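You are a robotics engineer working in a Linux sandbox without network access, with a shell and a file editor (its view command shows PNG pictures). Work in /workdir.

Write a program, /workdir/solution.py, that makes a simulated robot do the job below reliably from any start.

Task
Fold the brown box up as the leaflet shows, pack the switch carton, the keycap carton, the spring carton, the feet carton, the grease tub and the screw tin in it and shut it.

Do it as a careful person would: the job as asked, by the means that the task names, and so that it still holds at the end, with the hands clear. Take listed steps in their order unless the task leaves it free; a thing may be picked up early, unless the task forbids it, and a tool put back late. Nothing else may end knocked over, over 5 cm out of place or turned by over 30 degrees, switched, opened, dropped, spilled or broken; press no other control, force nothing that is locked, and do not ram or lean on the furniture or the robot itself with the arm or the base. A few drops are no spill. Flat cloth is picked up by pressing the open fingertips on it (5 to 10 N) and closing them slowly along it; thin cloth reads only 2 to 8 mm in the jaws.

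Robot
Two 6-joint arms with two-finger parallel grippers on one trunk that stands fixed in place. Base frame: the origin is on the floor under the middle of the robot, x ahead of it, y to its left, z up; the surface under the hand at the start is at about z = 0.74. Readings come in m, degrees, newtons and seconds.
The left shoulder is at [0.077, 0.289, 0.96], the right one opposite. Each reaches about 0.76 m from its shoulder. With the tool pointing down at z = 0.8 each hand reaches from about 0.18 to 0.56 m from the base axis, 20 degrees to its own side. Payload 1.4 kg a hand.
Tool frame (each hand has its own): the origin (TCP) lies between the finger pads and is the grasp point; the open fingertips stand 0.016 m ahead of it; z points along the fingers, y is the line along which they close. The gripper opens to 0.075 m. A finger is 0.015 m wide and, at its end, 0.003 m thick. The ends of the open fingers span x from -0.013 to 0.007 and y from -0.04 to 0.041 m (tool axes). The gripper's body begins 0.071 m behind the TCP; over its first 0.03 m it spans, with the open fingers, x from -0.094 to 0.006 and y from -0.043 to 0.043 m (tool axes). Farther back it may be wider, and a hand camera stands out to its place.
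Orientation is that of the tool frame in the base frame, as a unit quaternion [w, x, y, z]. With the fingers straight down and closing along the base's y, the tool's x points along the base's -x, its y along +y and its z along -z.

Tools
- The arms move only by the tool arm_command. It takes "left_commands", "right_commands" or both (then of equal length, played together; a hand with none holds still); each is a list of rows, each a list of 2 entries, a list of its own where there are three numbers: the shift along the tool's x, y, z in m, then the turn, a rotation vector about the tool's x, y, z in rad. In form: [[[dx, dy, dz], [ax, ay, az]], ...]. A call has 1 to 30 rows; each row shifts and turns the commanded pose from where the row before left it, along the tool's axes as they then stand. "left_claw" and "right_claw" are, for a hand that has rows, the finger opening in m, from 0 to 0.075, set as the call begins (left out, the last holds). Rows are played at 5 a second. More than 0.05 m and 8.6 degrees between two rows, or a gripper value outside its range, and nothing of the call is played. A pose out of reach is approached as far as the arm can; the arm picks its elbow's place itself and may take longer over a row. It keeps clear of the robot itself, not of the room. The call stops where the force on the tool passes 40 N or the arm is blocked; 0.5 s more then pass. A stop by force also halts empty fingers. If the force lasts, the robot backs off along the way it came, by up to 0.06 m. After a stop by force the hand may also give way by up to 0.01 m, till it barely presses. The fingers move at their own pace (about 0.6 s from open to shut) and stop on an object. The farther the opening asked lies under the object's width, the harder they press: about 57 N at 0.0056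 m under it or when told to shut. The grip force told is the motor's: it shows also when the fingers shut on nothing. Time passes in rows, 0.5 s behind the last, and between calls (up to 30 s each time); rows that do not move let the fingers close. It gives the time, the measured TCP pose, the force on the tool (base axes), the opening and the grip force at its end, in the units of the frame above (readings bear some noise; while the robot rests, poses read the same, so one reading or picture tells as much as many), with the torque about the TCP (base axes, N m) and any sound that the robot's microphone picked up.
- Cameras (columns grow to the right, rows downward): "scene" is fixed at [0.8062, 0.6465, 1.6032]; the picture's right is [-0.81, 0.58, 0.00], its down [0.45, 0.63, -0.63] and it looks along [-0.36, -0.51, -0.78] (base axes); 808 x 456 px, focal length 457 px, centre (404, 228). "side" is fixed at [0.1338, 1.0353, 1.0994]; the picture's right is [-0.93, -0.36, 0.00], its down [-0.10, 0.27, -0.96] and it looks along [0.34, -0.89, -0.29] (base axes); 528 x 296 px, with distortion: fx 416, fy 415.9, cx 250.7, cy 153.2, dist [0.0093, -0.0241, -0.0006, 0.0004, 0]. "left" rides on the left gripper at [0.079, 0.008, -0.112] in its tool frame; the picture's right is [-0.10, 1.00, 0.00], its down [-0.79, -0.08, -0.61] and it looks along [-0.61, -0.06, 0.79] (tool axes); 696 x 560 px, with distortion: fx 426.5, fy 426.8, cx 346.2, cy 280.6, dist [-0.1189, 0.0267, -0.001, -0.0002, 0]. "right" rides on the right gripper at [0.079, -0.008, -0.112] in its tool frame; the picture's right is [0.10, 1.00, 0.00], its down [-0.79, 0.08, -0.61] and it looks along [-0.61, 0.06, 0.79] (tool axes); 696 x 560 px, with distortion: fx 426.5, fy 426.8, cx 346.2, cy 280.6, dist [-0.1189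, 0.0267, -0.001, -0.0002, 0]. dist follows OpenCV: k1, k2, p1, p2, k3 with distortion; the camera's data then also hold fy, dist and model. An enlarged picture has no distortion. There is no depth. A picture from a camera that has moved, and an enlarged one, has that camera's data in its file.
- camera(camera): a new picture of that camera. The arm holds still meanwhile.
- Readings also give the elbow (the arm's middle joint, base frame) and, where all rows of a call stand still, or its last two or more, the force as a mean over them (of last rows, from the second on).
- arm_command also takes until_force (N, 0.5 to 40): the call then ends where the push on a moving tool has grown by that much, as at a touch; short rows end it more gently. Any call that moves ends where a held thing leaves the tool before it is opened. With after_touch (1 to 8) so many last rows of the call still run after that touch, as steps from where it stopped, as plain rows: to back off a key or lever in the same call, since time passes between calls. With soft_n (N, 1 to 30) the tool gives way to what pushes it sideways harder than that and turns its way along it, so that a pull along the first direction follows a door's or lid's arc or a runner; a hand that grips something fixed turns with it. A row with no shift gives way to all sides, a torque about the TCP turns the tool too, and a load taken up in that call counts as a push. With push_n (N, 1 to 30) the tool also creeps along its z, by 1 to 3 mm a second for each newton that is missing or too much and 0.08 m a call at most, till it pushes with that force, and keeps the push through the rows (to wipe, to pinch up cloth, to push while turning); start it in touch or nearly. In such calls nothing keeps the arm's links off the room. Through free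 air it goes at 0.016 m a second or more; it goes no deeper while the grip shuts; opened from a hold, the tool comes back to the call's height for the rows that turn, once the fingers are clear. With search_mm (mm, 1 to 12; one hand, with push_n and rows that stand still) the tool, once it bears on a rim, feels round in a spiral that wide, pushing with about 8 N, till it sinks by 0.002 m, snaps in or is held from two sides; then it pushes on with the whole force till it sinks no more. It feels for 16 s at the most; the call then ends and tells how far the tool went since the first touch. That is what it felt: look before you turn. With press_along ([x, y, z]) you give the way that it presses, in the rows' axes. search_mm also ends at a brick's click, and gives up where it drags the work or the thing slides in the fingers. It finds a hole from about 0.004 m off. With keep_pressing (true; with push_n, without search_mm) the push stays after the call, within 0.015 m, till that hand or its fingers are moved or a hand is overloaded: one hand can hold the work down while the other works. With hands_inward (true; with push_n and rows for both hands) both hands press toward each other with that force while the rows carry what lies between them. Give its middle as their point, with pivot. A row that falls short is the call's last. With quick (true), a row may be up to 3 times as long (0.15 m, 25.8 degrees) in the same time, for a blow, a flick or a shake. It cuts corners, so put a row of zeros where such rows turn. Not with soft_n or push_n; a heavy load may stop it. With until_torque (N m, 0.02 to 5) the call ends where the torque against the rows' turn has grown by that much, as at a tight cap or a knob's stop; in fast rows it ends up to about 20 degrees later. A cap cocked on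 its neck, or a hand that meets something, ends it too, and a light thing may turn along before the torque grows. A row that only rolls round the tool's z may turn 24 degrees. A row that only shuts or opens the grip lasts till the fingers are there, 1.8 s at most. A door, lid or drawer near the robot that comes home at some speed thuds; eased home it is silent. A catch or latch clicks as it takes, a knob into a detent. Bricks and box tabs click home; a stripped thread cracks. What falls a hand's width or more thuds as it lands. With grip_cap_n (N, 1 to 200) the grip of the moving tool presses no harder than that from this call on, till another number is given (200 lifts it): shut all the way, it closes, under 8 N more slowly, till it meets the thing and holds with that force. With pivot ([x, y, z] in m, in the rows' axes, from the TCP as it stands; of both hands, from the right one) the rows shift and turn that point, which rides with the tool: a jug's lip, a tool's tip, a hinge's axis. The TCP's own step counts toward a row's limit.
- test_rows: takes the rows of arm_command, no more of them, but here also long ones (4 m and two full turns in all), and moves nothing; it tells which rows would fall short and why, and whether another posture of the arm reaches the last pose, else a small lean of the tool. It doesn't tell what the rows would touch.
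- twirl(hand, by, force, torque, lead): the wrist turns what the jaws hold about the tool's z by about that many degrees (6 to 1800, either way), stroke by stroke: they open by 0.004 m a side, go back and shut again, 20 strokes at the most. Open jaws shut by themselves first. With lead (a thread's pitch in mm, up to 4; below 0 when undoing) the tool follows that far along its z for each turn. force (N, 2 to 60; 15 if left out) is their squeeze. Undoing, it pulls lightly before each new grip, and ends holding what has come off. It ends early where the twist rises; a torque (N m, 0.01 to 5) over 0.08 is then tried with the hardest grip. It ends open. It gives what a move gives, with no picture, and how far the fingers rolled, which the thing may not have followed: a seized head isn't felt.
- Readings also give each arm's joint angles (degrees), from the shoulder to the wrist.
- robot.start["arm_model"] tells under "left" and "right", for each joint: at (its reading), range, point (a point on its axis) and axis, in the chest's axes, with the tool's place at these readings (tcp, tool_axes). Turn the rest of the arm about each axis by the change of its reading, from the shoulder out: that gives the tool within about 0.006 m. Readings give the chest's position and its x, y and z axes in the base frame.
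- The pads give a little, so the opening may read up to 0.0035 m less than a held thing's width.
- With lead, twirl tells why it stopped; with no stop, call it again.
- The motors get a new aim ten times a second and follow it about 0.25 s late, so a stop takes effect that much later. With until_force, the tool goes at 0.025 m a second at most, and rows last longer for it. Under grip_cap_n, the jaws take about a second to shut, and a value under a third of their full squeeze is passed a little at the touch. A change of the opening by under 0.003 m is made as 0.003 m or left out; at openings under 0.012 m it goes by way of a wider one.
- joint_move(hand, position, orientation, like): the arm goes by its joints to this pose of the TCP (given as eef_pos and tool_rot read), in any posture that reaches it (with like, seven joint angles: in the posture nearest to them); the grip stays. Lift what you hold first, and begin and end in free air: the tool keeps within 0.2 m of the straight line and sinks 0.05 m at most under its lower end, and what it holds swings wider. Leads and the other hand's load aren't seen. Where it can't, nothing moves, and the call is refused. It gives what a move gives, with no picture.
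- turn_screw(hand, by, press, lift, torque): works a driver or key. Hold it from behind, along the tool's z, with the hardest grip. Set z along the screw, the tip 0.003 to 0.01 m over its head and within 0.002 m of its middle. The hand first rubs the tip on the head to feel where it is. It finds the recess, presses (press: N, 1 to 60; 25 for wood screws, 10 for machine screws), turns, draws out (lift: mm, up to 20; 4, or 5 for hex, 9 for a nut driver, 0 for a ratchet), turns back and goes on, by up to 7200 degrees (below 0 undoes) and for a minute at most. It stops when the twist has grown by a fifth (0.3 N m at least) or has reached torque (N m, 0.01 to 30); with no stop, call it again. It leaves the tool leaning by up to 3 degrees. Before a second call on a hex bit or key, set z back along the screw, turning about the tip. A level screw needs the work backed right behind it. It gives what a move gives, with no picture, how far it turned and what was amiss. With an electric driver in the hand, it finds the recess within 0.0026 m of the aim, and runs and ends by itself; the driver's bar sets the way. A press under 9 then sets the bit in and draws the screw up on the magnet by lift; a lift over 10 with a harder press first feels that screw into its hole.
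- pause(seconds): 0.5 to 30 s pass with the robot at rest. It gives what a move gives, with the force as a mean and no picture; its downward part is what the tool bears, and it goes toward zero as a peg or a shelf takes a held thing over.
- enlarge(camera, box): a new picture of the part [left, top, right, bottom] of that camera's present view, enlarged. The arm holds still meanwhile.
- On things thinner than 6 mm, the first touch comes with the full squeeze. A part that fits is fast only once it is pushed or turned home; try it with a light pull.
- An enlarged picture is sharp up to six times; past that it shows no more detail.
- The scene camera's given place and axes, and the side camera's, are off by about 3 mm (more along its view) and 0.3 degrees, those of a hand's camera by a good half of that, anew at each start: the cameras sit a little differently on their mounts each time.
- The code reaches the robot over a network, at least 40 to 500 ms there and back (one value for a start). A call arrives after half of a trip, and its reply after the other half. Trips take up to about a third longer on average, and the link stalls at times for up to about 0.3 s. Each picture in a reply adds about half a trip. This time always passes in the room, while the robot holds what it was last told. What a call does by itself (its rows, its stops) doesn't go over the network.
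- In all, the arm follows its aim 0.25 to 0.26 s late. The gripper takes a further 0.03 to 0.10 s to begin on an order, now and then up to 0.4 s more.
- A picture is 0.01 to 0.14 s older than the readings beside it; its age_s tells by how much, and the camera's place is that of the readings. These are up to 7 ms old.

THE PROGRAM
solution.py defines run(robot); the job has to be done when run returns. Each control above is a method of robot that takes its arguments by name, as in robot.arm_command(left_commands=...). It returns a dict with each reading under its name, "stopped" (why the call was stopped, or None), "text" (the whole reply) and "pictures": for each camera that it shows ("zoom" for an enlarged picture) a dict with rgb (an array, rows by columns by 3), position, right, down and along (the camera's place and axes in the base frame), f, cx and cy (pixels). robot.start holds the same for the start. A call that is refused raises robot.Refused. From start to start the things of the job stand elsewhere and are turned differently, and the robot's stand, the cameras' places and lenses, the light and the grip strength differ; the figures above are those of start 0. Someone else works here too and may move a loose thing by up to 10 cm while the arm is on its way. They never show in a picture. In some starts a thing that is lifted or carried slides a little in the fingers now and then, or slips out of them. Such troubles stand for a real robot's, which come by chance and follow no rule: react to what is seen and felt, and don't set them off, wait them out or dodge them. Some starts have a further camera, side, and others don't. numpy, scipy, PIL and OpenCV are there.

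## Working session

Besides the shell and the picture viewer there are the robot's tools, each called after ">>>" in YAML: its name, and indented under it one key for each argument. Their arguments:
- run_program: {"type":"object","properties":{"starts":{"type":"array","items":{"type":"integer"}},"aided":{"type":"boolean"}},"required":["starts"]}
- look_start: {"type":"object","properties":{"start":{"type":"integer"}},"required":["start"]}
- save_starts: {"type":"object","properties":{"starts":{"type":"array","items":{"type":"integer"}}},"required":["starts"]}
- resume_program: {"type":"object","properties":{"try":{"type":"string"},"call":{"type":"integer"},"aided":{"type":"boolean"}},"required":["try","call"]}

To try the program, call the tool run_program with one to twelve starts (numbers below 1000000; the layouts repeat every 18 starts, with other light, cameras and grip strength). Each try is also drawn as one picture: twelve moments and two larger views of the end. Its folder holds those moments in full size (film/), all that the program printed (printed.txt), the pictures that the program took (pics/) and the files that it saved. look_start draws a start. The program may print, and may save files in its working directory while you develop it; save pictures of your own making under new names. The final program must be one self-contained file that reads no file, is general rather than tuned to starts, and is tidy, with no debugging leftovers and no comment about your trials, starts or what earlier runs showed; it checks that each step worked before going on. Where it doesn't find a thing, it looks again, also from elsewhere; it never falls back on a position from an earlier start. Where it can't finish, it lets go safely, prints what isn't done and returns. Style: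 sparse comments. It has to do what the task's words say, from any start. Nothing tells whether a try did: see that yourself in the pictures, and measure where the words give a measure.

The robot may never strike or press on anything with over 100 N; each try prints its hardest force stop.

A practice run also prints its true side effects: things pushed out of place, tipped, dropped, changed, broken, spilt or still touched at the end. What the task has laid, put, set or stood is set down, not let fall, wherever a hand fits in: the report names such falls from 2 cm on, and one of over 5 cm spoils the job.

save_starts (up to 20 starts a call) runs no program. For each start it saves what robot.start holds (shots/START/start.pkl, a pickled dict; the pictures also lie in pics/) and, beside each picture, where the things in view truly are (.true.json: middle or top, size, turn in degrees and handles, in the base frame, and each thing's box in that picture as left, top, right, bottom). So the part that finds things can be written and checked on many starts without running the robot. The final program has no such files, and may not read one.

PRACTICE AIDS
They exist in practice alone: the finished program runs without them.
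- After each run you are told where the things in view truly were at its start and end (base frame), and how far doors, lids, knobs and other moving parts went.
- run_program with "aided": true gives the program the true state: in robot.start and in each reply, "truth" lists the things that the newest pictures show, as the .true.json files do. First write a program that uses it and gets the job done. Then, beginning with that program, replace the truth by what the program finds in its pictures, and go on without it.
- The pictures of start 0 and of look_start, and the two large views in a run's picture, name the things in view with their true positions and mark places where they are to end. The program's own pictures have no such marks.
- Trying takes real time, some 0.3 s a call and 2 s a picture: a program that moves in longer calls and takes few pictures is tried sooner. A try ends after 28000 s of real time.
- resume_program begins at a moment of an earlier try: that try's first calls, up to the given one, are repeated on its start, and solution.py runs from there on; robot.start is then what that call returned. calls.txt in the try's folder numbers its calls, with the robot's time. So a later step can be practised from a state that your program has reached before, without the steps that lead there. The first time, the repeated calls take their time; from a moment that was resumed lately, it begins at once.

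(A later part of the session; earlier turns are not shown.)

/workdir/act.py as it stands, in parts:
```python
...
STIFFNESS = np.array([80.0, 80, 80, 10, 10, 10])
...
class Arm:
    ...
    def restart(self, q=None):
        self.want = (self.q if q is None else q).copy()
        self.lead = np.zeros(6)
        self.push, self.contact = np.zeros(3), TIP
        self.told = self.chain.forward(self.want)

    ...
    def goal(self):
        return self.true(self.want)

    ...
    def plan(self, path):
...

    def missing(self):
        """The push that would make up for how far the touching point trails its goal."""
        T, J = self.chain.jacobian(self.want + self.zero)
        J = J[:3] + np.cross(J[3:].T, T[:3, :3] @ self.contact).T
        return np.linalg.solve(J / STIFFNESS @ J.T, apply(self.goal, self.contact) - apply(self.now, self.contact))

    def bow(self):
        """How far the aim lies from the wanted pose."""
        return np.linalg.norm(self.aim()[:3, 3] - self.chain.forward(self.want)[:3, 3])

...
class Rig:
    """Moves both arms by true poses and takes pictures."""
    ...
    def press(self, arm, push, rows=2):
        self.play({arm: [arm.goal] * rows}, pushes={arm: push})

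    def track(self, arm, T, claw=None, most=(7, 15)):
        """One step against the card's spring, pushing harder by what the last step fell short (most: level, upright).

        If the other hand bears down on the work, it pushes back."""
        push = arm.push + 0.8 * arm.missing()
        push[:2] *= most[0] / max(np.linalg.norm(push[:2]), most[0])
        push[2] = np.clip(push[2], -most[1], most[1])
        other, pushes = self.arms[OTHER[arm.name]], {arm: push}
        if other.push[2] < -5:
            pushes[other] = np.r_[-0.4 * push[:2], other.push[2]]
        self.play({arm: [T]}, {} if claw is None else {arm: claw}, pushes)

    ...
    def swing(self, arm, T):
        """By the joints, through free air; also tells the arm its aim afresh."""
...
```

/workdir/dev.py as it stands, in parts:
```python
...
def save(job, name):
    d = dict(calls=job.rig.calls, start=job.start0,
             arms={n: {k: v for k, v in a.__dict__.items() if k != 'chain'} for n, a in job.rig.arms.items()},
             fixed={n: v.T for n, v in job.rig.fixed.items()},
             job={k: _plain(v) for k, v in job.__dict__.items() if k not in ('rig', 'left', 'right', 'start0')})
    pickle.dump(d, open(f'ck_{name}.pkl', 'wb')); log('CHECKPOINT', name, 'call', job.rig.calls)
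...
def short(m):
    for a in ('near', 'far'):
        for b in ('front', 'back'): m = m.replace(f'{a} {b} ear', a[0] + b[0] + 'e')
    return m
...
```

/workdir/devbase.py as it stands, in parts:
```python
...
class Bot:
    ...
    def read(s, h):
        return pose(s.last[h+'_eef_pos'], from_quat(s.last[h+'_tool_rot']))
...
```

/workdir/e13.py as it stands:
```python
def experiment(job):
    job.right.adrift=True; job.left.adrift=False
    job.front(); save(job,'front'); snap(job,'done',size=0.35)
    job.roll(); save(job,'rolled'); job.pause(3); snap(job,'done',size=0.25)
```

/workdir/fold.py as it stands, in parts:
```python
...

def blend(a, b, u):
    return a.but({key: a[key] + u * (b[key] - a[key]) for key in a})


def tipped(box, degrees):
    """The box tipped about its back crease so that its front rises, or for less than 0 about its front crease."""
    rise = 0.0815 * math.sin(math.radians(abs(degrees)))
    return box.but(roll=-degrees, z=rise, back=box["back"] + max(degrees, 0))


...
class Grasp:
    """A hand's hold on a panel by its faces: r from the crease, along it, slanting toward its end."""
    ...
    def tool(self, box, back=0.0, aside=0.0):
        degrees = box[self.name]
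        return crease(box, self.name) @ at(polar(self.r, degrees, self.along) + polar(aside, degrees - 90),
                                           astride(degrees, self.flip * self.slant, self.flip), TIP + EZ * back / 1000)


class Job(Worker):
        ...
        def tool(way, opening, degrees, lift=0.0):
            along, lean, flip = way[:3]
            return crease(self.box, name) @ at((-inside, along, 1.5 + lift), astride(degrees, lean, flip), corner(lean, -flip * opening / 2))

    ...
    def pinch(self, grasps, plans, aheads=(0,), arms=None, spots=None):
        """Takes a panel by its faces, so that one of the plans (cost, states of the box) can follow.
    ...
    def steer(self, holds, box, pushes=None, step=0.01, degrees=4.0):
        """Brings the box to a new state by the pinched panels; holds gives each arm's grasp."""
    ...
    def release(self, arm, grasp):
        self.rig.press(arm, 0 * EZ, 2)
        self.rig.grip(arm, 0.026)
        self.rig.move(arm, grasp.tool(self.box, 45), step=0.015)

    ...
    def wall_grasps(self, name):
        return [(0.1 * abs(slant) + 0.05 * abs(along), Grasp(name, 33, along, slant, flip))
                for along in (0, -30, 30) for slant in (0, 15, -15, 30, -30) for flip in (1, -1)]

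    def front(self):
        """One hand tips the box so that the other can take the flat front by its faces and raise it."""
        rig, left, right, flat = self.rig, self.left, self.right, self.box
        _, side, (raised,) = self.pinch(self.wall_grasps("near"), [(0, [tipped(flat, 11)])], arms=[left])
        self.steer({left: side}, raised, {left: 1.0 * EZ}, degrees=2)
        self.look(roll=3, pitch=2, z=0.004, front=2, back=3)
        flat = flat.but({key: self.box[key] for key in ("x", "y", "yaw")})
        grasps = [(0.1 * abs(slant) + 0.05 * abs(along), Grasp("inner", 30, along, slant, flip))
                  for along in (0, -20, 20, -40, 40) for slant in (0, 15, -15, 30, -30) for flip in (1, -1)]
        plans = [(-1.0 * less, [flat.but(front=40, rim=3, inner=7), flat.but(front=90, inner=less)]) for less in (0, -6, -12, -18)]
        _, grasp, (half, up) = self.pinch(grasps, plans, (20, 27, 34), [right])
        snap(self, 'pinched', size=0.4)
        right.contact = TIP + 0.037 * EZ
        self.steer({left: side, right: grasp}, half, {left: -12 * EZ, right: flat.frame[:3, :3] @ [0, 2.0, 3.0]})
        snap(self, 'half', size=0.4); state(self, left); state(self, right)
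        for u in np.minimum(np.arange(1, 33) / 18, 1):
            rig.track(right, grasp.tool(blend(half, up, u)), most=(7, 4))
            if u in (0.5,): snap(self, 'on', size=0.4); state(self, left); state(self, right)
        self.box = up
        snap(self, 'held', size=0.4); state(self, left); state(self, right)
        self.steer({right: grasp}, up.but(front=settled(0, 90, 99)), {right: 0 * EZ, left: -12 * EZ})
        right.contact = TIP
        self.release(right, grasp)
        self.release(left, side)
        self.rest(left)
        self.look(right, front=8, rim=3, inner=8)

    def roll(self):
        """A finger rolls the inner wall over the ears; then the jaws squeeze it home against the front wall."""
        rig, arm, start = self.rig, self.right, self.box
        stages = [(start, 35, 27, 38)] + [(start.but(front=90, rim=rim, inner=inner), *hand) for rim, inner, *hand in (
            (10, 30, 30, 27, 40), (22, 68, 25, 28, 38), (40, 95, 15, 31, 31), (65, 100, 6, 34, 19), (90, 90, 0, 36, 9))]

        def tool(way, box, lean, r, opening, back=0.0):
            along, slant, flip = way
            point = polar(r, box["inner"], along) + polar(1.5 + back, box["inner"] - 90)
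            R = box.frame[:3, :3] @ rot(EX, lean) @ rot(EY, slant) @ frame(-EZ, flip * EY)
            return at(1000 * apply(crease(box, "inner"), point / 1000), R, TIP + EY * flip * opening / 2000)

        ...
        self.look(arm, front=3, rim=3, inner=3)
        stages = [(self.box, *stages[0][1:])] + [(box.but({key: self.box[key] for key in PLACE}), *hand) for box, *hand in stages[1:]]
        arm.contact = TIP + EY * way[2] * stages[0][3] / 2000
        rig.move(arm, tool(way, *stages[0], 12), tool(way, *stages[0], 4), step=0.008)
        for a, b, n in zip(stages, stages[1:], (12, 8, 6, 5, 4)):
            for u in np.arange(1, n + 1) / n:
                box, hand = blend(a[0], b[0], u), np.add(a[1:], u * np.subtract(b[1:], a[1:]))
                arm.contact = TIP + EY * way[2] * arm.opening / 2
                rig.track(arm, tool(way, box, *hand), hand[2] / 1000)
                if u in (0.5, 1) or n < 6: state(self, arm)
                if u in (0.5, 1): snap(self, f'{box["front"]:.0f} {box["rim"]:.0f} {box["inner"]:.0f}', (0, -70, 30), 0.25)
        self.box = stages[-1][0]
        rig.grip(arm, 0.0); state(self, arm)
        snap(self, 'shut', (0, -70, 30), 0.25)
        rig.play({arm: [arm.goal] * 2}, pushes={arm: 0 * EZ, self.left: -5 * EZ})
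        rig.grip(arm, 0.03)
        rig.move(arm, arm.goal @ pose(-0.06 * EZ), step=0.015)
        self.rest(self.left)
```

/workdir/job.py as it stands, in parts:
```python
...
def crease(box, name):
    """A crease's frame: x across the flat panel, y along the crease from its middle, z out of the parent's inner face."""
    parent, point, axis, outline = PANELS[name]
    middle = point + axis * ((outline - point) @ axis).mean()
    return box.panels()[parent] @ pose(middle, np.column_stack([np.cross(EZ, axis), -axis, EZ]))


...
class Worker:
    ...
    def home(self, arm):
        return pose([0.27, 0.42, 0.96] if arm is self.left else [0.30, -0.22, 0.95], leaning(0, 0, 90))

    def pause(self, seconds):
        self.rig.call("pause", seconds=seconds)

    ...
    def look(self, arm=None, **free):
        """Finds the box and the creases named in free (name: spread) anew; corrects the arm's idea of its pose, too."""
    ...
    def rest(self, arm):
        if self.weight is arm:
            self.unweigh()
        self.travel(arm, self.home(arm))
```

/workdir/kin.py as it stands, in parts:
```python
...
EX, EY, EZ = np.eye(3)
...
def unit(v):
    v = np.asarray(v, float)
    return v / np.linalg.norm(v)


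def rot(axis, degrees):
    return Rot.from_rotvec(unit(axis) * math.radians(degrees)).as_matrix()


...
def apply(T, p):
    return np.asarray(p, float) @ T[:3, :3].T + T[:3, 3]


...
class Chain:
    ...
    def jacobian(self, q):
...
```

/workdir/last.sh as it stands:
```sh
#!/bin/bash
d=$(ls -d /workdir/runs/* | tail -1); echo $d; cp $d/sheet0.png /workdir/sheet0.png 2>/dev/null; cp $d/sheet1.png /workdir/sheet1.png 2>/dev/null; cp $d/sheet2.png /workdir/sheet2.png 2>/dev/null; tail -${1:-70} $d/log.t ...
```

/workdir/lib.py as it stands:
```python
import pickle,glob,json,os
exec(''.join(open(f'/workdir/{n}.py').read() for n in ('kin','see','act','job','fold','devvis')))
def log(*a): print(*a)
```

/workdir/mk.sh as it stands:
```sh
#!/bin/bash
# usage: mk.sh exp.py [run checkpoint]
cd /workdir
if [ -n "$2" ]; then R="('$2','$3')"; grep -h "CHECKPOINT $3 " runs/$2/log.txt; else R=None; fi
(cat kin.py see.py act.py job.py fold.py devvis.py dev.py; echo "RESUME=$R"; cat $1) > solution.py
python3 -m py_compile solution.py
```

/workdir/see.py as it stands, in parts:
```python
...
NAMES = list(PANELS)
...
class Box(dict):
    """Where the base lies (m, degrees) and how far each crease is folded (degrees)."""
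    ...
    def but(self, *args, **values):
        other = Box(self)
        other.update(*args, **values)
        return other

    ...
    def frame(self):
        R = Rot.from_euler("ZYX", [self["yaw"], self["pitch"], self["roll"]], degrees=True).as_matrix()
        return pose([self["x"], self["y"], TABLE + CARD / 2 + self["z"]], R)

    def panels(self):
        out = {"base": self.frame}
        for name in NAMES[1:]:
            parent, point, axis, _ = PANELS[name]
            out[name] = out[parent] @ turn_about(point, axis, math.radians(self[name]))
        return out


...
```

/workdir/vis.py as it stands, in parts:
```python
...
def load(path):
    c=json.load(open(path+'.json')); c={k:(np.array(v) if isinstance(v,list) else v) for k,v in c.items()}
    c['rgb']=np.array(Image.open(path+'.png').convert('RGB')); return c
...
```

>>> resume_program:
  try: "028_start4"
  call: 525
  aided: true

```text
start 4: the program ran to its end; ended at 927 s after 7 calls; force stops 0; side effects: parcel left side is still touched; picture: runs/030_start4/film.png
truly, at the start (base frame, m): brown box middle [0.457, 0.197, 0.741], turned -11.0 degrees; switch carton middle [0.389, -0.084, 0.762], turned -93.0 degrees; brown box inside top [0.457, 0.199, 0.743], turned -11.0 degrees; keycap carton middle [0.479, -0.169, 0.763], turned -93.0 degrees; spring carton middle [0.579, -0.095, 0.761], turned -93.0 degrees; feet carton middle [0.384, -0.164, 0.761], turned -93.0 degrees; grease tub middle [0.484, -0.089, 0.762], turned -93.0 degrees; screw tin middle [0.574, -0.175, 0.761], turned -93.0 degrees; brown box left front ear middle [0.311, 0.115, 0.741], turned to -0.0 degrees (shut 90.0, open 0.0); brown box left side middle [0.331, 0.221, 0.741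], turned to 0.0 degrees (shut 90.0, open 0.0); brown box front wall middle [0.437, 0.091, 0.741], turned to -0.0 degrees (shut 90.0, open 0.0); brown box wall top middle [0.431, 0.061, 0.741], turned to -0.0 degrees (shut 90.0, open 0.0); brown box inner wall middle [0.426, 0.032, 0.741], turned to -0.0 degrees (shut 90.0, open 0.0); brown box left back ear middle [0.351, 0.326, 0.741], turned to 0.0 degrees (shut 90.0, open 0.0); brown box back wall middle [0.477, 0.303, 0.741], turned to -0.0 degrees (shut 90.0, open 0.0); brown box right front ear middle [0.563, 0.068, 0.741], turned to -0.0 degrees (shut 90.0, open 0.0)
truly, at the end (base frame, m): brown box middle [0.385, 0.197, 0.757], turned -4.0 degrees; switch carton middle [0.389, -0.084, 0.762], turned -93.0 degrees; brown box inside top [0.385, 0.199, 0.758], turned -4.0 degrees; keycap carton middle [0.479, -0.169, 0.763], turned -93.0 degrees; spring carton middle [0.579, -0.095, 0.761], turned -93.0 degrees; feet carton middle [0.384, -0.164, 0.761], turned -93.0 degrees; grease tub middle [0.484, -0.089, 0.762], turned -93.0 degrees; screw tin middle [0.574, -0.175, 0.761], turned -93.0 degrees; brown box left side middle [0.28, 0.21, 0.783], turned to 82.4 degrees (shut 90.0, open 0.0); brown box left front ear middle [0.304, 0.131, 0.801], turned to 88.4 degrees (shut 90.0, open 0.0); brown box left back ear middle [0.315, 0.285, 0.772], turned to 90.3 degrees (shut 90.0, open 0.0); brown box front wall middle [0.377, 0.091, 0.777], turned to 0.0 degrees (shut 90.0, open 0.0); brown box back wall middle [0.392, 0.304, 0.741], turned to 10.7 degrees (shut 90.0, open 0.0); brown box wall top middle [0.375, 0.062, 0.782], turned to 0.3 degrees (shut 90.0, open 0.0); brown box right front ear middle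 [0.454, 0.12, 0.8], turned to 88.3 degrees (shut 90.0, open 0.0); brown box right back ear middle [0.465, 0.274, 0.771], turned to 89.7 degrees (shut 90.0, open 0.0)
truly, parts that move: brown box left front ear turns from 90 (shut) to 0 (open) degrees: -0 at the start, -0 to 88.4 on the way, 88.4 at the end; brown box left side turns from 90 (shut) to 0 (open) degrees: 0 at the start, 0 to 82.9 on the way, 82.4 at the end; brown box front wall turns from 90 (shut) to 0 (open) degrees: -0 at the start, -0 to -0 on the way, 0 at the end; brown box wall top turns from 90 (shut) to 0 (open) degrees: -0 at the start, -0 to 0.3 on the way, 0.3 at the end; brown box inner wall turns from 90 (shut) to 0 (open) degrees: -0 at the start, -0 to -0 on the way, -0 at the end; brown box left back ear turns from 90 (shut) to 0 (open) degrees: 0 at the start, 0 to 90.3 on the way, 90.3 at the end; brown box back wall turns from 90 (shut) to 0 (open) degrees: -0 at the start, -0.1 to 10.7 on the way, 10.7 at the end; brown box right front ear turns from 90 (shut) to 0 (open) degrees: -0 at the start, -0 to 88.3 on the way, 88.3 at the end
FAILED
```

```bash
cd /workdir && ./last.sh 110 190
```

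```text
/workdir/runs/030_start4
choose the near panel left ((33, 0, 0, 1), 0, [{'x': np.float64(0.3 -7.5 of 26
look 528 0.77/233 0.80/71 [ 1.4 -1.   1.1] err 4.5 -9.3 -1.2 near=83/81
     left tip [-106.6   -3.    29.6] lag [-0.9 -3.  -3.1] push [0. 0. 0.] F [ 0.  -0.1  2.3] open 2.0 grip 60.3
look 532 0.66/214  err 4.7 -9.6 -1.3 front=-0/0 back=11/11
Traceback (most recent call last):
  File "solution.py", line 1506, in run
    experiment(job)
    ~~~~~~~~~~^^^^^
  File "solution.py", line 1531, in experiment
    job.front(); save(job,'front'); snap(job,'done',size=0.35)
    ~~~~~~~~~^^
  File "solution.py", line 1349, in front
    _, grasp, (half, up) = self.pinch(grasps, plans, (20, 27, 34), [right])
                           ~~~~~~~~~~^^^^^^^^^^^^^^^^^^^^^^^^^^^^^^^^^^^^^^
  File "solution.py", line 1230, in pinch
    arm, (grasp, ahead, plan) = self.choose(options, (name,), f"the {name} panel", [] if spots else None)
                                ~~~~~~~~~~~^^^^^^^^^^^^^^^^^^^^^^^^^^^^^^^^^^^^^^^^^^^^^^^^^^^^^^^^^^^^^^
  File "solution.py", line 951, in choose
    raise Trouble(f"no hand gets at {what}")
<run_path>.Trouble: no hand gets at the inner panel
```

```bash
cd /workdir && cat > dry.py <<'EOF'
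import pickle,time,sys
exec(''.join(open(f'/workdir/{n}.py').read() for n in ('kin','see','act','job','fold','devvis')))
QUIET=False
def log(*a):
    if not QUIET: print(*[str(x).replace('np.float64','').replace('np.int64','')[:70] for x in a])
def snap(*a,**k): pass
state=tilt=check=save=snap
def _send(self,aims,claws,**o):
    for a,c in claws.items(): a.claw=c; a.opening=max(c,0.002)
    for a in aims: a.q=a.want.copy(); a.told=aims[a][-1]
Rig.send=_send
def _swing(self,arm,T): arm.q=arm.plan([T])[0]; arm.restart(); arm.adrift=False
Rig.swing=_swing
Rig.call=lambda self,*a,**k: None
Job.look=lambda self,*a,**k: None
Job.grips=lambda self,arm: True
_s=pickle.load(open('/workdir/shots/4/start.pkl','rb'))
def fresh(box,seed=None):
    class R: start=_s
    job=Job(R); job.box=box
    for a in (job.left,job.right):
        if seed is not None: a.zero=np.radians(np.random.default_rng(seed+(a is job.left)*999).normal(size=6)*[0.5,0.8,1,1.5,1,1.5])
        job.rig.swing(a,job.home(a))
    return job
EARS={n:89 for n in NAMES if n.endswith(' ear')}
EOF
python3 - <<'EOF'
s=open('/workdir/fold.py').read()
s=s.replace('''        _, side, (raised,) = self.pinch(self.wall_grasps("near"), [(0, [tipped(flat, 11)])], arms=[left])
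''','''        back = np.sign((flat.frame[:3, 1] @ crease(flat, "near"))[1] if False else crease(flat, "near")[:3, 1] @ flat.frame[:3, 1])
        grasps = [(0.2 * (20 - slant), Grasp("near", 33, 40 * back, -slant * back, flip)) for slant in (20, 10, 0) for flip in (1, -1)]
        _, side, (raised,) = self.pinch(grasps, [(0, [tipped(flat, 11)])], arms=[left])
''').replace('''(flat.frame[:3, 1] @ crease(flat, "near"))[1] if False else ''','')
open('/workdir/fold.py','w').write(s)
EOF
cat > t14.py <<'EOF'
from dry import *
for x,y,yaw in ((0.39,0.187,-5),(0.38,0.175,-5),(0.40,0.195,0)):
    job=fresh(Box(EARS,x=x,y=y,yaw=yaw,near=81,far=85))
    print(crease(job.box,'near')[:3,1], Grasp('near',33,40,20,1).tool(job.box)[:3,2:].T)
    t=time.time()
    try: job.front(); job.roll()
    except Trouble as e: print(e)
    print(time.time()-t)
EOF
python3 t14.py
```

```text
[-0.0872 -0.9962  0.    ] [[ 0.1166 -0.3535 -0.9281]
 [ 0.2784  0.1619  0.7885]]
choose the near panel left ((33, (-40.0), (20.0 -7.5 of 6
choose the inner panel right ((30, 0, 30, -1), 34, [{'x': 0.39, 'y':  17.2 of 193
choose the inner wall right (0, -20, 1) -5.0 of 5
choose a place to hold the box down left (('base', 0, 55), 25, (-35), np. -7.5 of 258
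2.742311716079712
[-0.0872 -0.9962  0.    ] [[ 0.1166 -0.3535 -0.9281]
 [ 0.2684  0.1499  0.7885]]
choose the near panel left ((33, (-40.0), (20.0 -7.5 of 6
no hand gets at the inner panel
2.1994454860687256
[ 0. -1.  0.] [[ 0.147  -0.342  -0.9281]
 [ 0.2911  0.1603  0.7885]]
choose the near panel left ((33, (-40.0), (20.0 -7.5 of 6
choose the inner panel right ((30, 0, 30, -1), 34, [{'x': 0.4, 'y': 0 14.0 of 123
choose the inner wall right (-15, -20, 1) -3.7 of 3
choose a place to hold the box down left (('base', 0, 55), 25, (-38), np. -7.5 of 258
2.3718724250793457
```

```bash
cd /workdir && python3 - <<'EOF'
s=open('/workdir/fold.py').read()
s=s.replace("[(0, [tipped(flat, 11)])]","[(0, [tipped(flat, 14), flat.but(PACKING)])]").replace("_, side, (raised,) =","_, side, (raised, _) =")
s=s.replace('''        self.release(right, grasp)
        self.release(left, side)
''','''        self.release(right, grasp)
        self.rest(right)
        rig.press(left, 0 * EZ, 4)
        self.steer({left: side}, self.box.but(PACKING), step=0.006, degrees=2)
        self.release(left, side)
''').replace("self.look(right, front=8, rim=3, inner=8)","self.look(front=8, rim=3, inner=8)")
s=s.replace("def blend(","PACKING = dict(x=0.39, y=0.115, yaw=0.0)\n\n\ndef blend(")
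open('/workdir/fold.py','w').write(s)
EOF
python3 t14.py | grep -v '^\[\|^ \['; ./mk.sh e13.py 028_start4 ears
```

```text
choose the near panel left ((33, (-40.0), (20.0 -7.5 of 5
choose the inner panel right ((30, 20, 30, -1), 20, [{'x': 0.39, 'y': 2.1 of 197
choose the inner wall right (-15, 0, 1) 0.9 of 9
choose a place to hold the box down left (('base', 0, 55), 25, (-52), np. -7.5 of 258
2.3122453689575195
choose the near panel left ((33, (-40.0), (20.0 -7.5 of 5
choose the inner panel right ((30, -20, 15, -1), 20, [{'x': 0.38, 'y' 5.2 of 222
choose the inner wall right (-15, 0, 1) 0.9 of 9
choose a place to hold the box down left (('base', 0, 55), 25, (-52), np. -7.5 of 258
2.3473429679870605
choose the near panel left ((33, (-40.0), (20.0 -7.5 of 5
choose the inner panel right ((30, 0, 30, -1), 20, [{'x': 0.4, 'y': 0 0.5 of 123
choose the inner wall right (-15, 0, 1) 0.9 of 9
choose a place to hold the box down left (('base', 0, 55), 25, (-52), np. -7.5 of 258
2.292764663696289
CHECKPOINT ears call 525
```

>>> resume_program:
  try: "028_start4"
  call: 525
  aided: true

```text
start 4: the program ran to its end; ended at 1003 s after 64 calls; force stops 0; side effects: none; picture: runs/031_start4/film.png
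truly, at the start (base frame, m): brown box middle [0.457, 0.197, 0.741], turned -11.0 degrees; switch carton middle [0.389, -0.084, 0.762], turned -93.0 degrees; brown box inside top [0.457, 0.199, 0.743], turned -11.0 degrees; keycap carton middle [0.479, -0.169, 0.763], turned -93.0 degrees; spring carton middle [0.579, -0.095, 0.761], turned -93.0 degrees; feet carton middle [0.384, -0.164, 0.761], turned -93.0 degrees; grease tub middle [0.484, -0.089, 0.762], turned -93.0 degrees; screw tin middle [0.574, -0.175, 0.761], turned -93.0 degrees; brown box left front ear middle [0.311, 0.115, 0.741], turned to -0.0 degrees (shut 90.0, open 0.0); brown box left side middle [0.331, 0.221, 0.741], turned to 0.0 degrees (shut 90.0, open 0.0); brown box front wall middle [0.437, 0.091, 0.741], turned to -0.0 degrees (shut 90.0, open 0.0); brown box wall top middle [0.431, 0.061, 0.741], turned to -0.0 degrees (shut 90.0, open 0.0); brown box inner wall middle [0.426, 0.032, 0.741], turned to -0.0 degrees (shut 90.0, open 0.0); brown box left back ear middle [0.351, 0.326, 0.741], turned to 0.0 degrees (shut 90.0, open 0.0); brown box back wall middle [0.477, 0.303, 0.741], turned to -0.0 degrees (shut 90.0, open 0.0); brown box right front ear middle [0.563, 0.068, 0.741], turned to -0.0 degrees (shut 90.0, open 0.0)
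truly, at the end (base frame, m): brown box middle [0.388, 0.124, 0.741], turned 2.0 degrees; switch carton middle [0.437, -0.103, 0.762], turned -95.0 degrees; brown box inside top [0.388, 0.126, 0.743], turned 2.0 degrees; keycap carton middle [0.479, -0.169, 0.763], turned -93.0 degrees; spring carton middle [0.579, -0.095, 0.761], turned -93.0 degrees; feet carton middle [0.384, -0.164, 0.761], turned -93.0 degrees; grease tub middle [0.484, -0.089, 0.762], turned -93.0 degrees; screw tin middle [0.574, -0.175, 0.761], turned -93.0 degrees; brown box left lid wing middle [0.264, 0.335, 0.742], turned to 0.5 degrees (shut 90.0, open 0.0); brown box lid flap middle [0.379, 0.434, 0.742], turned to 0.1 degrees (shut 90.0, open 0.0); brown box inner wall middle [0.392, -0.015, 0.805], turned to 1.0 degrees (shut 90.0, open 0.0); brown box lid middle [0.382, 0.335, 0.741], turned to -0.0 degrees (shut 90.0, open 0.0); spare parts board middle [0.481, -0.129, 0.746], turned -93.0 degrees; brown box wall top middle [0.391, 0.004, 0.783], turned to 1.1 degrees (shut 90.0, open 0.0); brown box left back ear middle [0.309, 0.2, 0.772], turned to 90.3 degrees (shut 90.0, open 0.0); brown box left front ear middle [0.313, 0.043, 0.772], turned to 88.6 degrees (shut 90.0, open 0.0)
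truly, parts that move: brown box left front ear turns from 90 (shut) to 0 (open) degrees: -0 at the start, -0 to 88.7 on the way, 88.6 at the end; brown box left side turns from 90 (shut) to 0 (open) degrees: 0 at the start, 0 to 84.9 on the way, 80.8 at the end; brown box front wall turns from 90 (shut) to 0 (open) degrees: -0 at the start, -0 to 84.4 on the way, 46.7 at the end; brown box wall top turns from 90 (shut) to 0 (open) degrees: -0 at the start, -0 to 6.7 on the way, 1.1 at the end; brown box inner wall turns from 90 (shut) to 0 (open) degrees: -0 at the start, -0 to 6.2 on the way, 1 at the end; brown box left back ear turns from 90 (shut) to 0 (open) degrees: 0 at the start, 0 to 90.3 on the way, 90.3 at the end; brown box back wall turns from 90 (shut) to 0 (open) degrees: -0 at the start, -0.1 to 12.2 on the way, 0 at the end; brown box right front ear turns from 90 (shut) to 0 (open) degrees: -0 at the start, -0 to 88.8 on the way, 88.8 at the end
FAILED
```

```bash
cd /workdir && ./last.sh 110 190
```

```text
/workdir/runs/031_start4
choose the near panel left ((33, np.float64(-40.0), np.float64(20.0 -7.5 of 6
look 529 0.77/199 0.64/101 [ 1.4 -1.   2.6] err 4.5 -9.3 -1.3 near=84/81
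     left tip [-106.7   38.1   29.8] lag [-1.5 -1.9 -2.9] push [0. 0. 0.] F [-0.1  1.3  2.1] open 2.0 grip 60.3
look 533 0.80/159  err 3.9 -8.7 -1.2 front=-0/0 back=14/12
choose the inner panel right ((30, 20, 30, -1), 20, [{'x': np.float64 1.5 of 177
look 537 0.85/161 0.47/79 [0.3 0.4 1.1] err 4.0 -10.1 -1.3 inner=-1/0
     right tip [  20.9 -169.    14. ] lag [ 0.9  0.4 -3. ] push [0. 0. 0.] F [ 0.9 -1.8 -1.8] open 2.0 grip 59.7
[0] pinched | x 0.3850 y 0.2020 yaw -3.7 z 0.761 tilt 13 inner=6 nbe=90 near=83 rim=7 front=7 ffe=88 nfe=88 back=12
[1] half | x 0.3837 y 0.2032 yaw -2.5 z 0.745 tilt 2 inner=4 nbe=90 near=85 rim=5 front=40 ffe=88 nfe=88
     left tip [-107.7   40.5   29.3] lag [-1.7  0.5 -3.4] push [  0.   0. -12.] F [ 0.6  4.8 14.4] open 2.0 grip 59.6
     right tip [  41.5 -120.6   44.4] lag [3.  5.3 7.2] push [-0.  2.  3.] F [-0.8 -3.7 -1.2] open 2.0 grip 59.6
[2] on | x 0.3832 y 0.2027 yaw -2.6 z 0.745 tilt 2 inner=6 nbe=90 near=84 rim=6 front=59 ffe=88 nfe=88
     left tip [-107.5   40.1   29.4] lag [-1.5  0.1 -3.3] push [  0.5  -0.3 -12. ] F [-0.5  3.5 15.8] open 2.0 grip 59.8
     right tip [  41.  -106.2   53.7] lag [ 2.5 -0.2  1.1] push [-1.3  0.8  0.5] F [ 1.2 -2.6 -0.5] open 2.0 grip 59.7
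[3] held | x 0.3829 y 0.2017 yaw -3.0 z 0.743 tilt 1 inner=3 nbe=90 near=84 rim=4 front=84 ffe=89 nfe=89
     left tip [-107.1   39.8   29.5] lag [-1.1 -0.2 -3.2] push [  1.6  -0.4 -12. ] F [-2.3  2.7 15.7] open 2.0 grip 60.1
     right tip [ 39.3 -80.7  59.1] lag [0.8 0.8 1.1] push [-4.1  1.  -4. ] F [ 5.3 -2.   6.2] open 2.0 grip 60.0
look 588 0.74/111  err 2.9 -9.3 -1.4 front=45/? rim=0/1 inner=0/1
CHECKPOINT front call 588
[4] done | x 0.3880 y 0.1240 yaw 2.0 z 0.741 tilt 0 inner=1 rim=1 nbe=90 nfe=89
Traceback (most recent call last):
  File "solution.py", line 1514, in run
    experiment(job)
    ~~~~~~~~~~^^^^^
  File "solution.py", line 1540, in experiment
    job.roll(); save(job,'rolled'); job.pause(3); snap(job,'done',size=0.25)
    ~~~~~~~~^^
  File "solution.py", line 1388, in roll
    way = self.choose(options, ("front", "rim", "inner", "near front ear", "far front ear"), "the inner wall", [])[1]
          ~~~~~~~~~~~^^^^^^^^^^^^^^^^^^^^^^^^^^^^^^^^^^^^^^^^^^^^^^^^^^^^^^^^^^^^^^^^^^^^^^^^^^^^^^^^^^^^^^^^^^^^^
  File "solution.py", line 951, in choose
    raise Trouble(f"no hand gets at {what}")
<run_path>.Trouble: no hand gets at the inner wall
```

```bash
cd /workdir && python3 - <<'EOF'
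s=open('act.py').read()
a=s.index('    def missing('); b=s.index('    def bow(')
s=s[:a]+'''    def missing(self, way):
        """The push along a way that would make up for how far the touching point trails its goal."""
        T, J = self.chain.jacobian(self.want + self.zero)
        J = way @ (J[:3] + np.cross(J[3:].T, T[:3, :3] @ self.contact).T)
        return way @ (apply(self.goal, self.contact) - apply(self.now, self.contact)) / (J / STIFFNESS @ J)

'''+s[b:]
a=s.index('    def track('); b=s.index('        other, pushes = ')
s=s[:a]+'''    def track(self, arm, T, way, claw=None, most=10.0):
        """One step against the card's spring, pushing along way, and harder by what the last step fell short.

        If the other hand bears down on the work, it pushes back."""
        push = way * np.clip(np.linalg.norm(arm.push) + 0.6 * arm.missing(way), 0, most)
'''+s[b:]
open('act.py','w').write(s)
s=open('fold.py').read()
s=s.replace('''            rig.track(right, grasp.tool(blend(half, up, u)), most=(7, 4))
''','''            box = blend(half, up, u)
            rig.track(right, grasp.tool(box), box.panels()["front"][:3, 2], most=8)
''').replace("right: flat.frame[:3, :3] @ [0, 2.0, 3.0]}","right: 3 * half.panels()[\"front\"][:3, 2]}")
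s=s.replace("rig.track(arm, tool(way, box, *hand), hand[2] / 1000)","""inward = box.panels()["inner"][:3, 2]
                rig.track(arm, tool(way, box, *hand), unit(inward * [1, 1, 0] * np.interp(inward[2], [-1, -0.9, 1], [0, 1, 1]) * (inward @ box.frame[:3, 1] > 0) + (inward[2] - 1e-3) * EZ), hand[2] / 1000)""")
s=s.replace("(start, 35, 27, 38)","(start, 42, 27, 10)")
s=s.replace("y=0.115","y=0.12")
open('fold.py','w').write(s)
EOF
cat > t15.py <<'EOF'
from dry import *
for x,y,yaw in ((0.391,0.115,0.6),(0.39,0.12,-10),(0.39,0.12,-20),(0.41,0.12,-10),(0.38,0.105,-10)):
    job=fresh(Box(EARS,x=x,y=y,yaw=yaw,near=81,far=85,front=45))
    print(x,y,yaw)
    try: job.roll()
    except Trouble as e: print(e, job.why)
EOF
python3 t15.py
```

```text
0.391 0.115 0.6
choose the inner wall right (-15, 0, 1) -6.7 of 9
choose a place to hold the box down left (('base', 0, 55), 25, (-52), np. -7.5 of 257
0.39 0.12 -10
choose the inner wall right (0, 0, 1) -7.5 of 11
choose a place to hold the box down left (('base', 0, 55), 25, (-40), np. -7.0 of 256
0.39 0.12 -20
choose the inner wall right (0, 0, 1) -7.5 of 18
choose a place to hold the box down left (('base', 0, 55), 25, (-30), np. -7.5 of 254
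0.41 0.12 -10
choose the inner wall right (0, -10, 1) -6.5 of 10
choose a place to hold the box down left (('base', 0, 55), 25, (-39), np. -7.2 of 254
0.38 0.105 -10
choose the inner wall right (0, 0, 1) -7.5 of 10
choose a place to hold the box down left (('base', 0, 55), 25, (-43), np. -7.4 of 257
```

```bash
cd /workdir && python3 - <<'EOF'
s=open('fold.py').read()
a=s.index('                inward = box.panels()'); b=s.index('                if u in (0.5, 1) or n')
s=s[:a]+'''                slope = min(box["front"] + box["rim"] + box["inner"], 165)
                rig.track(arm, tool(way, box, *hand), box.frame[:3, :3] @ rot(EX, -slope) @ EZ, hand[2] / 1000)
'''+s[b:]
s=s.replace("y=0.12, yaw=0.0","y=0.12, yaw=-10.0")
open('fold.py','w').write(s)
EOF
cat > e13.py <<'EOF'
def experiment(job):
    job.roll(); save(job,'rolled'); job.pause(3); snap(job,'done',size=0.25)
EOF
./mk.sh e13.py 031_start4 front
```

```text
CHECKPOINT front call 588
```

>>> resume_program:
  try: "031_start4"
  call: 588
  aided: true

```text
start 4: the program ran to its end; ended at 1075 s after 62 calls; force stops 0; side effects: none; picture: runs/032_start4/film.png
truly, at the start (base frame, m): brown box middle [0.457, 0.197, 0.741], turned -11.0 degrees; switch carton middle [0.389, -0.084, 0.762], turned -93.0 degrees; brown box inside top [0.457, 0.199, 0.743], turned -11.0 degrees; keycap carton middle [0.479, -0.169, 0.763], turned -93.0 degrees; spring carton middle [0.579, -0.095, 0.761], turned -93.0 degrees; feet carton middle [0.384, -0.164, 0.761], turned -93.0 degrees; grease tub middle [0.484, -0.089, 0.762], turned -93.0 degrees; screw tin middle [0.574, -0.175, 0.761], turned -93.0 degrees; brown box left front ear middle [0.311, 0.115, 0.741], turned to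 -0.0 degrees (shut 90.0, open 0.0); brown box left side middle [0.331, 0.221, 0.741], turned to 0.0 degrees (shut 90.0, open 0.0); brown box front wall middle [0.437, 0.091, 0.741], turned to -0.0 degrees (shut 90.0, open 0.0); brown box wall top middle [0.431, 0.061, 0.741], turned to -0.0 degrees (shut 90.0, open 0.0); brown box inner wall middle [0.426, 0.032, 0.741], turned to -0.0 degrees (shut 90.0, open 0.0); brown box left back ear middle [0.351, 0.326, 0.741], turned to 0.0 degrees (shut 90.0, open 0.0); brown box back wall middle [0.477, 0.303, 0.741], turned to -0.0 degrees (shut 90.0, open 0.0); brown box right front ear middle [0.563, 0.068, 0.741], turned to -0.0 degrees (shut 90.0, open 0.0)
truly, at the end (base frame, m): brown box middle [0.388, 0.124, 0.741], turned 2.0 degrees; switch carton middle [0.437, -0.103, 0.762], turned -95.0 degrees; brown box inside top [0.388, 0.125, 0.743], turned 2.0 degrees; keycap carton middle [0.479, -0.169, 0.763], turned -93.0 degrees; spring carton middle [0.579, -0.095, 0.761], turned -93.0 degrees; feet carton middle [0.384, -0.164, 0.761], turned -93.0 degrees; grease tub middle [0.484, -0.089, 0.762], turned -93.0 degrees; screw tin middle [0.574, -0.175, 0.761], turned -93.0 degrees; brown box inner wall middle [0.391, 0.036, 0.801], turned to 60.5 degrees (shut 90.0, open 0.0); brown box wall top middle [0.392, 0.011, 0.788], turned to 43.8 degrees (shut 90.0, open 0.0); brown box front wall middle [0.391, 0.026, 0.763], turned to 53.6 degrees (shut 90.0, open 0.0); brown box left front ear middle [0.314, 0.042, 0.772], turned to 87.7 degrees (shut 90.0, open 0.0); brown box right front ear middle [0.464, 0.047, 0.769], turned to 89.3 degrees (shut 90.0, open 0.0); brown box left side middle [0.283, 0.121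, 0.768], turned to 80.7 degrees (shut 90.0, open 0.0); brown box right side middle [0.491, 0.127, 0.768], turned to 87.8 degrees (shut 90.0, open 0.0); brown box left back ear middle [0.309, 0.2, 0.772], turned to 90.2 degrees (shut 90.0, open 0.0)
truly, parts that move: brown box left front ear turns from 90 (shut) to 0 (open) degrees: -0 at the start, -0 to 110.4 on the way, 87.7 at the end; brown box left side turns from 90 (shut) to 0 (open) degrees: 0 at the start, 0 to 84.9 on the way, 80.7 at the end; brown box front wall turns from 90 (shut) to 0 (open) degrees: -0 at the start, -0 to 92.9 on the way, 53.6 at the end; brown box wall top turns from 90 (shut) to 0 (open) degrees: -0 at the start, -0 to 82.3 on the way, 43.8 at the end; brown box inner wall turns from 90 (shut) to 0 (open) degrees: -0 at the start, -0 to 110.8 on the way, 60.5 at the end; brown box left back ear turns from 90 (shut) to 0 (open) degrees: 0 at the start, 0 to 90.3 on the way, 90.2 at the end; brown box back wall turns from 90 (shut) to 0 (open) degrees: -0 at the start, -0.1 to 12.2 on the way, 0.2 at the end; brown box right front ear turns from 90 (shut) to 0 (open) degrees: -0 at the start, -0 to 121.9 on the way, 89.3 at the end
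```

```bash
cd /workdir && ./last.sh 110 190
```

```text
/workdir/runs/032_start4
choose the inner wall right (-15, 0, 1) -6.8 of 9
choose a place to hold the box down left (('base', 0, 55), 25, np.int64(-52), np. -7.5 of 256
look 595 0.72/155 0.54/124 [ 2.  -1.3  1.3] err 1.9 -9.4 -1.4 front=47/47 rim=1/1 inner=1/1
     right tip [ -16.2 -106.6   81.5] lag [-1.2 -0.6 -0.7] push [0.  1.1 0. ] F [-0.4 -2.5 -1.1] open 25.6 grip 0.0
[0] 68 5 15 | x 0.3882 y 0.1240 yaw 1.7 z 0.741 tilt 0 inner=1 rim=2 front=76 nbe=90 fbe=90 nfe=89 near=81
     right tip [-15.5 -68.9  81.6] lag [-0.5 -4.   0.5] push [ 0.   2.4 -2. ] F [-1.9 -5.7  3.8] open 38.2 grip 0.0
[1] 90 10 30 | x 0.3879 y 0.1241 yaw 1.6 z 0.741 tilt 0 inner=11 rim=14 front=92 nbe=90 fbe=90 nfe=104 ffe=115
     right tip [-14.8 -56.   71.2] lag [ 0.2 -0.5 -1.4] push [-0.   2.5 -5.3] F [-1.  -3.9  5.7] open 38.4 grip 0.0
[2] 90 16 49 | x 0.3879 y 0.1240 yaw 1.6 z 0.741 tilt 0 rim=40 inner=12 front=93 nbe=90 nfe=106 fbe=90 ffe=122
     right tip [-14.6 -52.   64.1] lag [ 0.4 -1.3  3. ] push [-0.   1.4 -5.1] F [-1.4 -3.3  6.2] open 38.4 grip 0.6
[3] 90 22 68 | x 0.3879 y 0.1239 yaw 1.6 z 0.741 tilt 0 rim=54 inner=12 front=93 nfe=107 nbe=90 fbe=90 ffe=120
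     right tip [-14.8 -50.3  57.7] lag [ 0.2 -0.7  8.5] push [-0.   2.1 -8. ] F [-1.5 -4.6 10.2] open 35.4 grip 0.6
[4] 90 31 82 | x 0.3879 y 0.1238 yaw 1.6 z 0.741 tilt 0 rim=65 inner=13 front=92 nfe=110 nbe=90 fbe=90 ffe=112
     right tip [-14.5 -50.2  54.4] lag [ 0.5  2.5 16.5] push [-0.   2.6 -9.7] F [-0.8 -5.8 17. ] open 32.7 grip 12.6
[5] 90 40 95 | x 0.3879 y 0.1238 yaw 1.6 z 0.741 tilt 0 rim=67 inner=18 front=92 nfe=110 nbe=90 fbe=90 ffe=112
     right tip [-14.5 -51.1  53.2] lag [ 0.5  2.4 18.4] push [-0.   2.6 -9.7] F [-1.3 -6.4 17.9] open 31.2 grip 16.5
     right tip [-14.6 -52.   52.3] lag [ 0.4  2.9 20.5] push [-0.   2.6 -9.7] F [-1.9 -7.  17.6] open 30.1 grip 23.4
     right tip [-14.5 -53.   51.6] lag [ 0.5  3.5 22.6] push [-0.   2.6 -9.7] F [-2.7 -7.5 18. ] open 29.1 grip 30.1
     right tip [-14.1 -55.2  51.3] lag [ 0.9  3.1 24.9] push [-0.   2.6 -9.7] F [-1.5 -5.7 19.2] open 25.0 grip 24.1
     right tip [-14.1 -57.4  50.6] lag [ 0.9  4.5 26.7] push [-0.   2.6 -9.7] F [-0.  -5.8 19.6] open 24.3 grip 32.0
[6] 90 65 100 | x 0.3881 y 0.1238 yaw 1.7 z 0.741 tilt 0 rim=54 inner=46 front=91 nfe=108 nbe=90 fbe=90 ffe=110
     right tip [-14.  -63.3  23. ] lag [ 1.  -0.5  1. ] push [-0.   2.6 -9.7] F [ 0.2 -2.2  8.4] open 17.0 grip 4.2
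     right tip [-13.9 -66.9  21.3] lag [1.1 0.2 1.2] push [-0.   2.6 -9.7] F [-0.8 -5.2  9.9] open 15.7 grip 17.9
[7] 90 78 95 | x 0.3882 y 0.1239 yaw 1.7 z 0.741 tilt 0 inner=86 front=89 rim=81 nfe=90 nbe=90 fbe=90 ffe=90
     right tip [-13.9 -67.4  21.1] lag [1.1 1.2 2.6] push [-0.   2.6 -9.7] F [-1.  -6.5 12.2] open 15.3 grip 33.7
     right tip [-13.7 -67.2  21. ] lag [1.3 2.6 4. ] push [-0.   2.6 -9.7] F [-2.6 -7.6 11.6] open 14.4 grip 59.8
[8] 90 90 90 | x 0.3883 y 0.1238 yaw 1.7 z 0.741 tilt 0 inner=95 front=90 rim=74 nfe=91 nbe=90 fbe=90 ffe=91
     right tip [-13.8 -70.7  20.9] lag [ 1.2 -0.8  3.9] push [-0.   2.6 -9.7] F [-0.6 -3.6 12.3] open 8.5 grip 43.1
[9] shut | x 0.3883 y 0.1239 yaw 1.7 z 0.741 tilt 0 inner=111 front=90 rim=69 nfe=90 nbe=90 fbe=90 ffe=90
CHECKPOINT rolled call 648
[10] done | x 0.3884 y 0.1239 yaw 1.8 z 0.741 tilt 0 inner=60 rim=44 front=54 nfe=88 ffe=89 near=81 far=88 nbe=90
```

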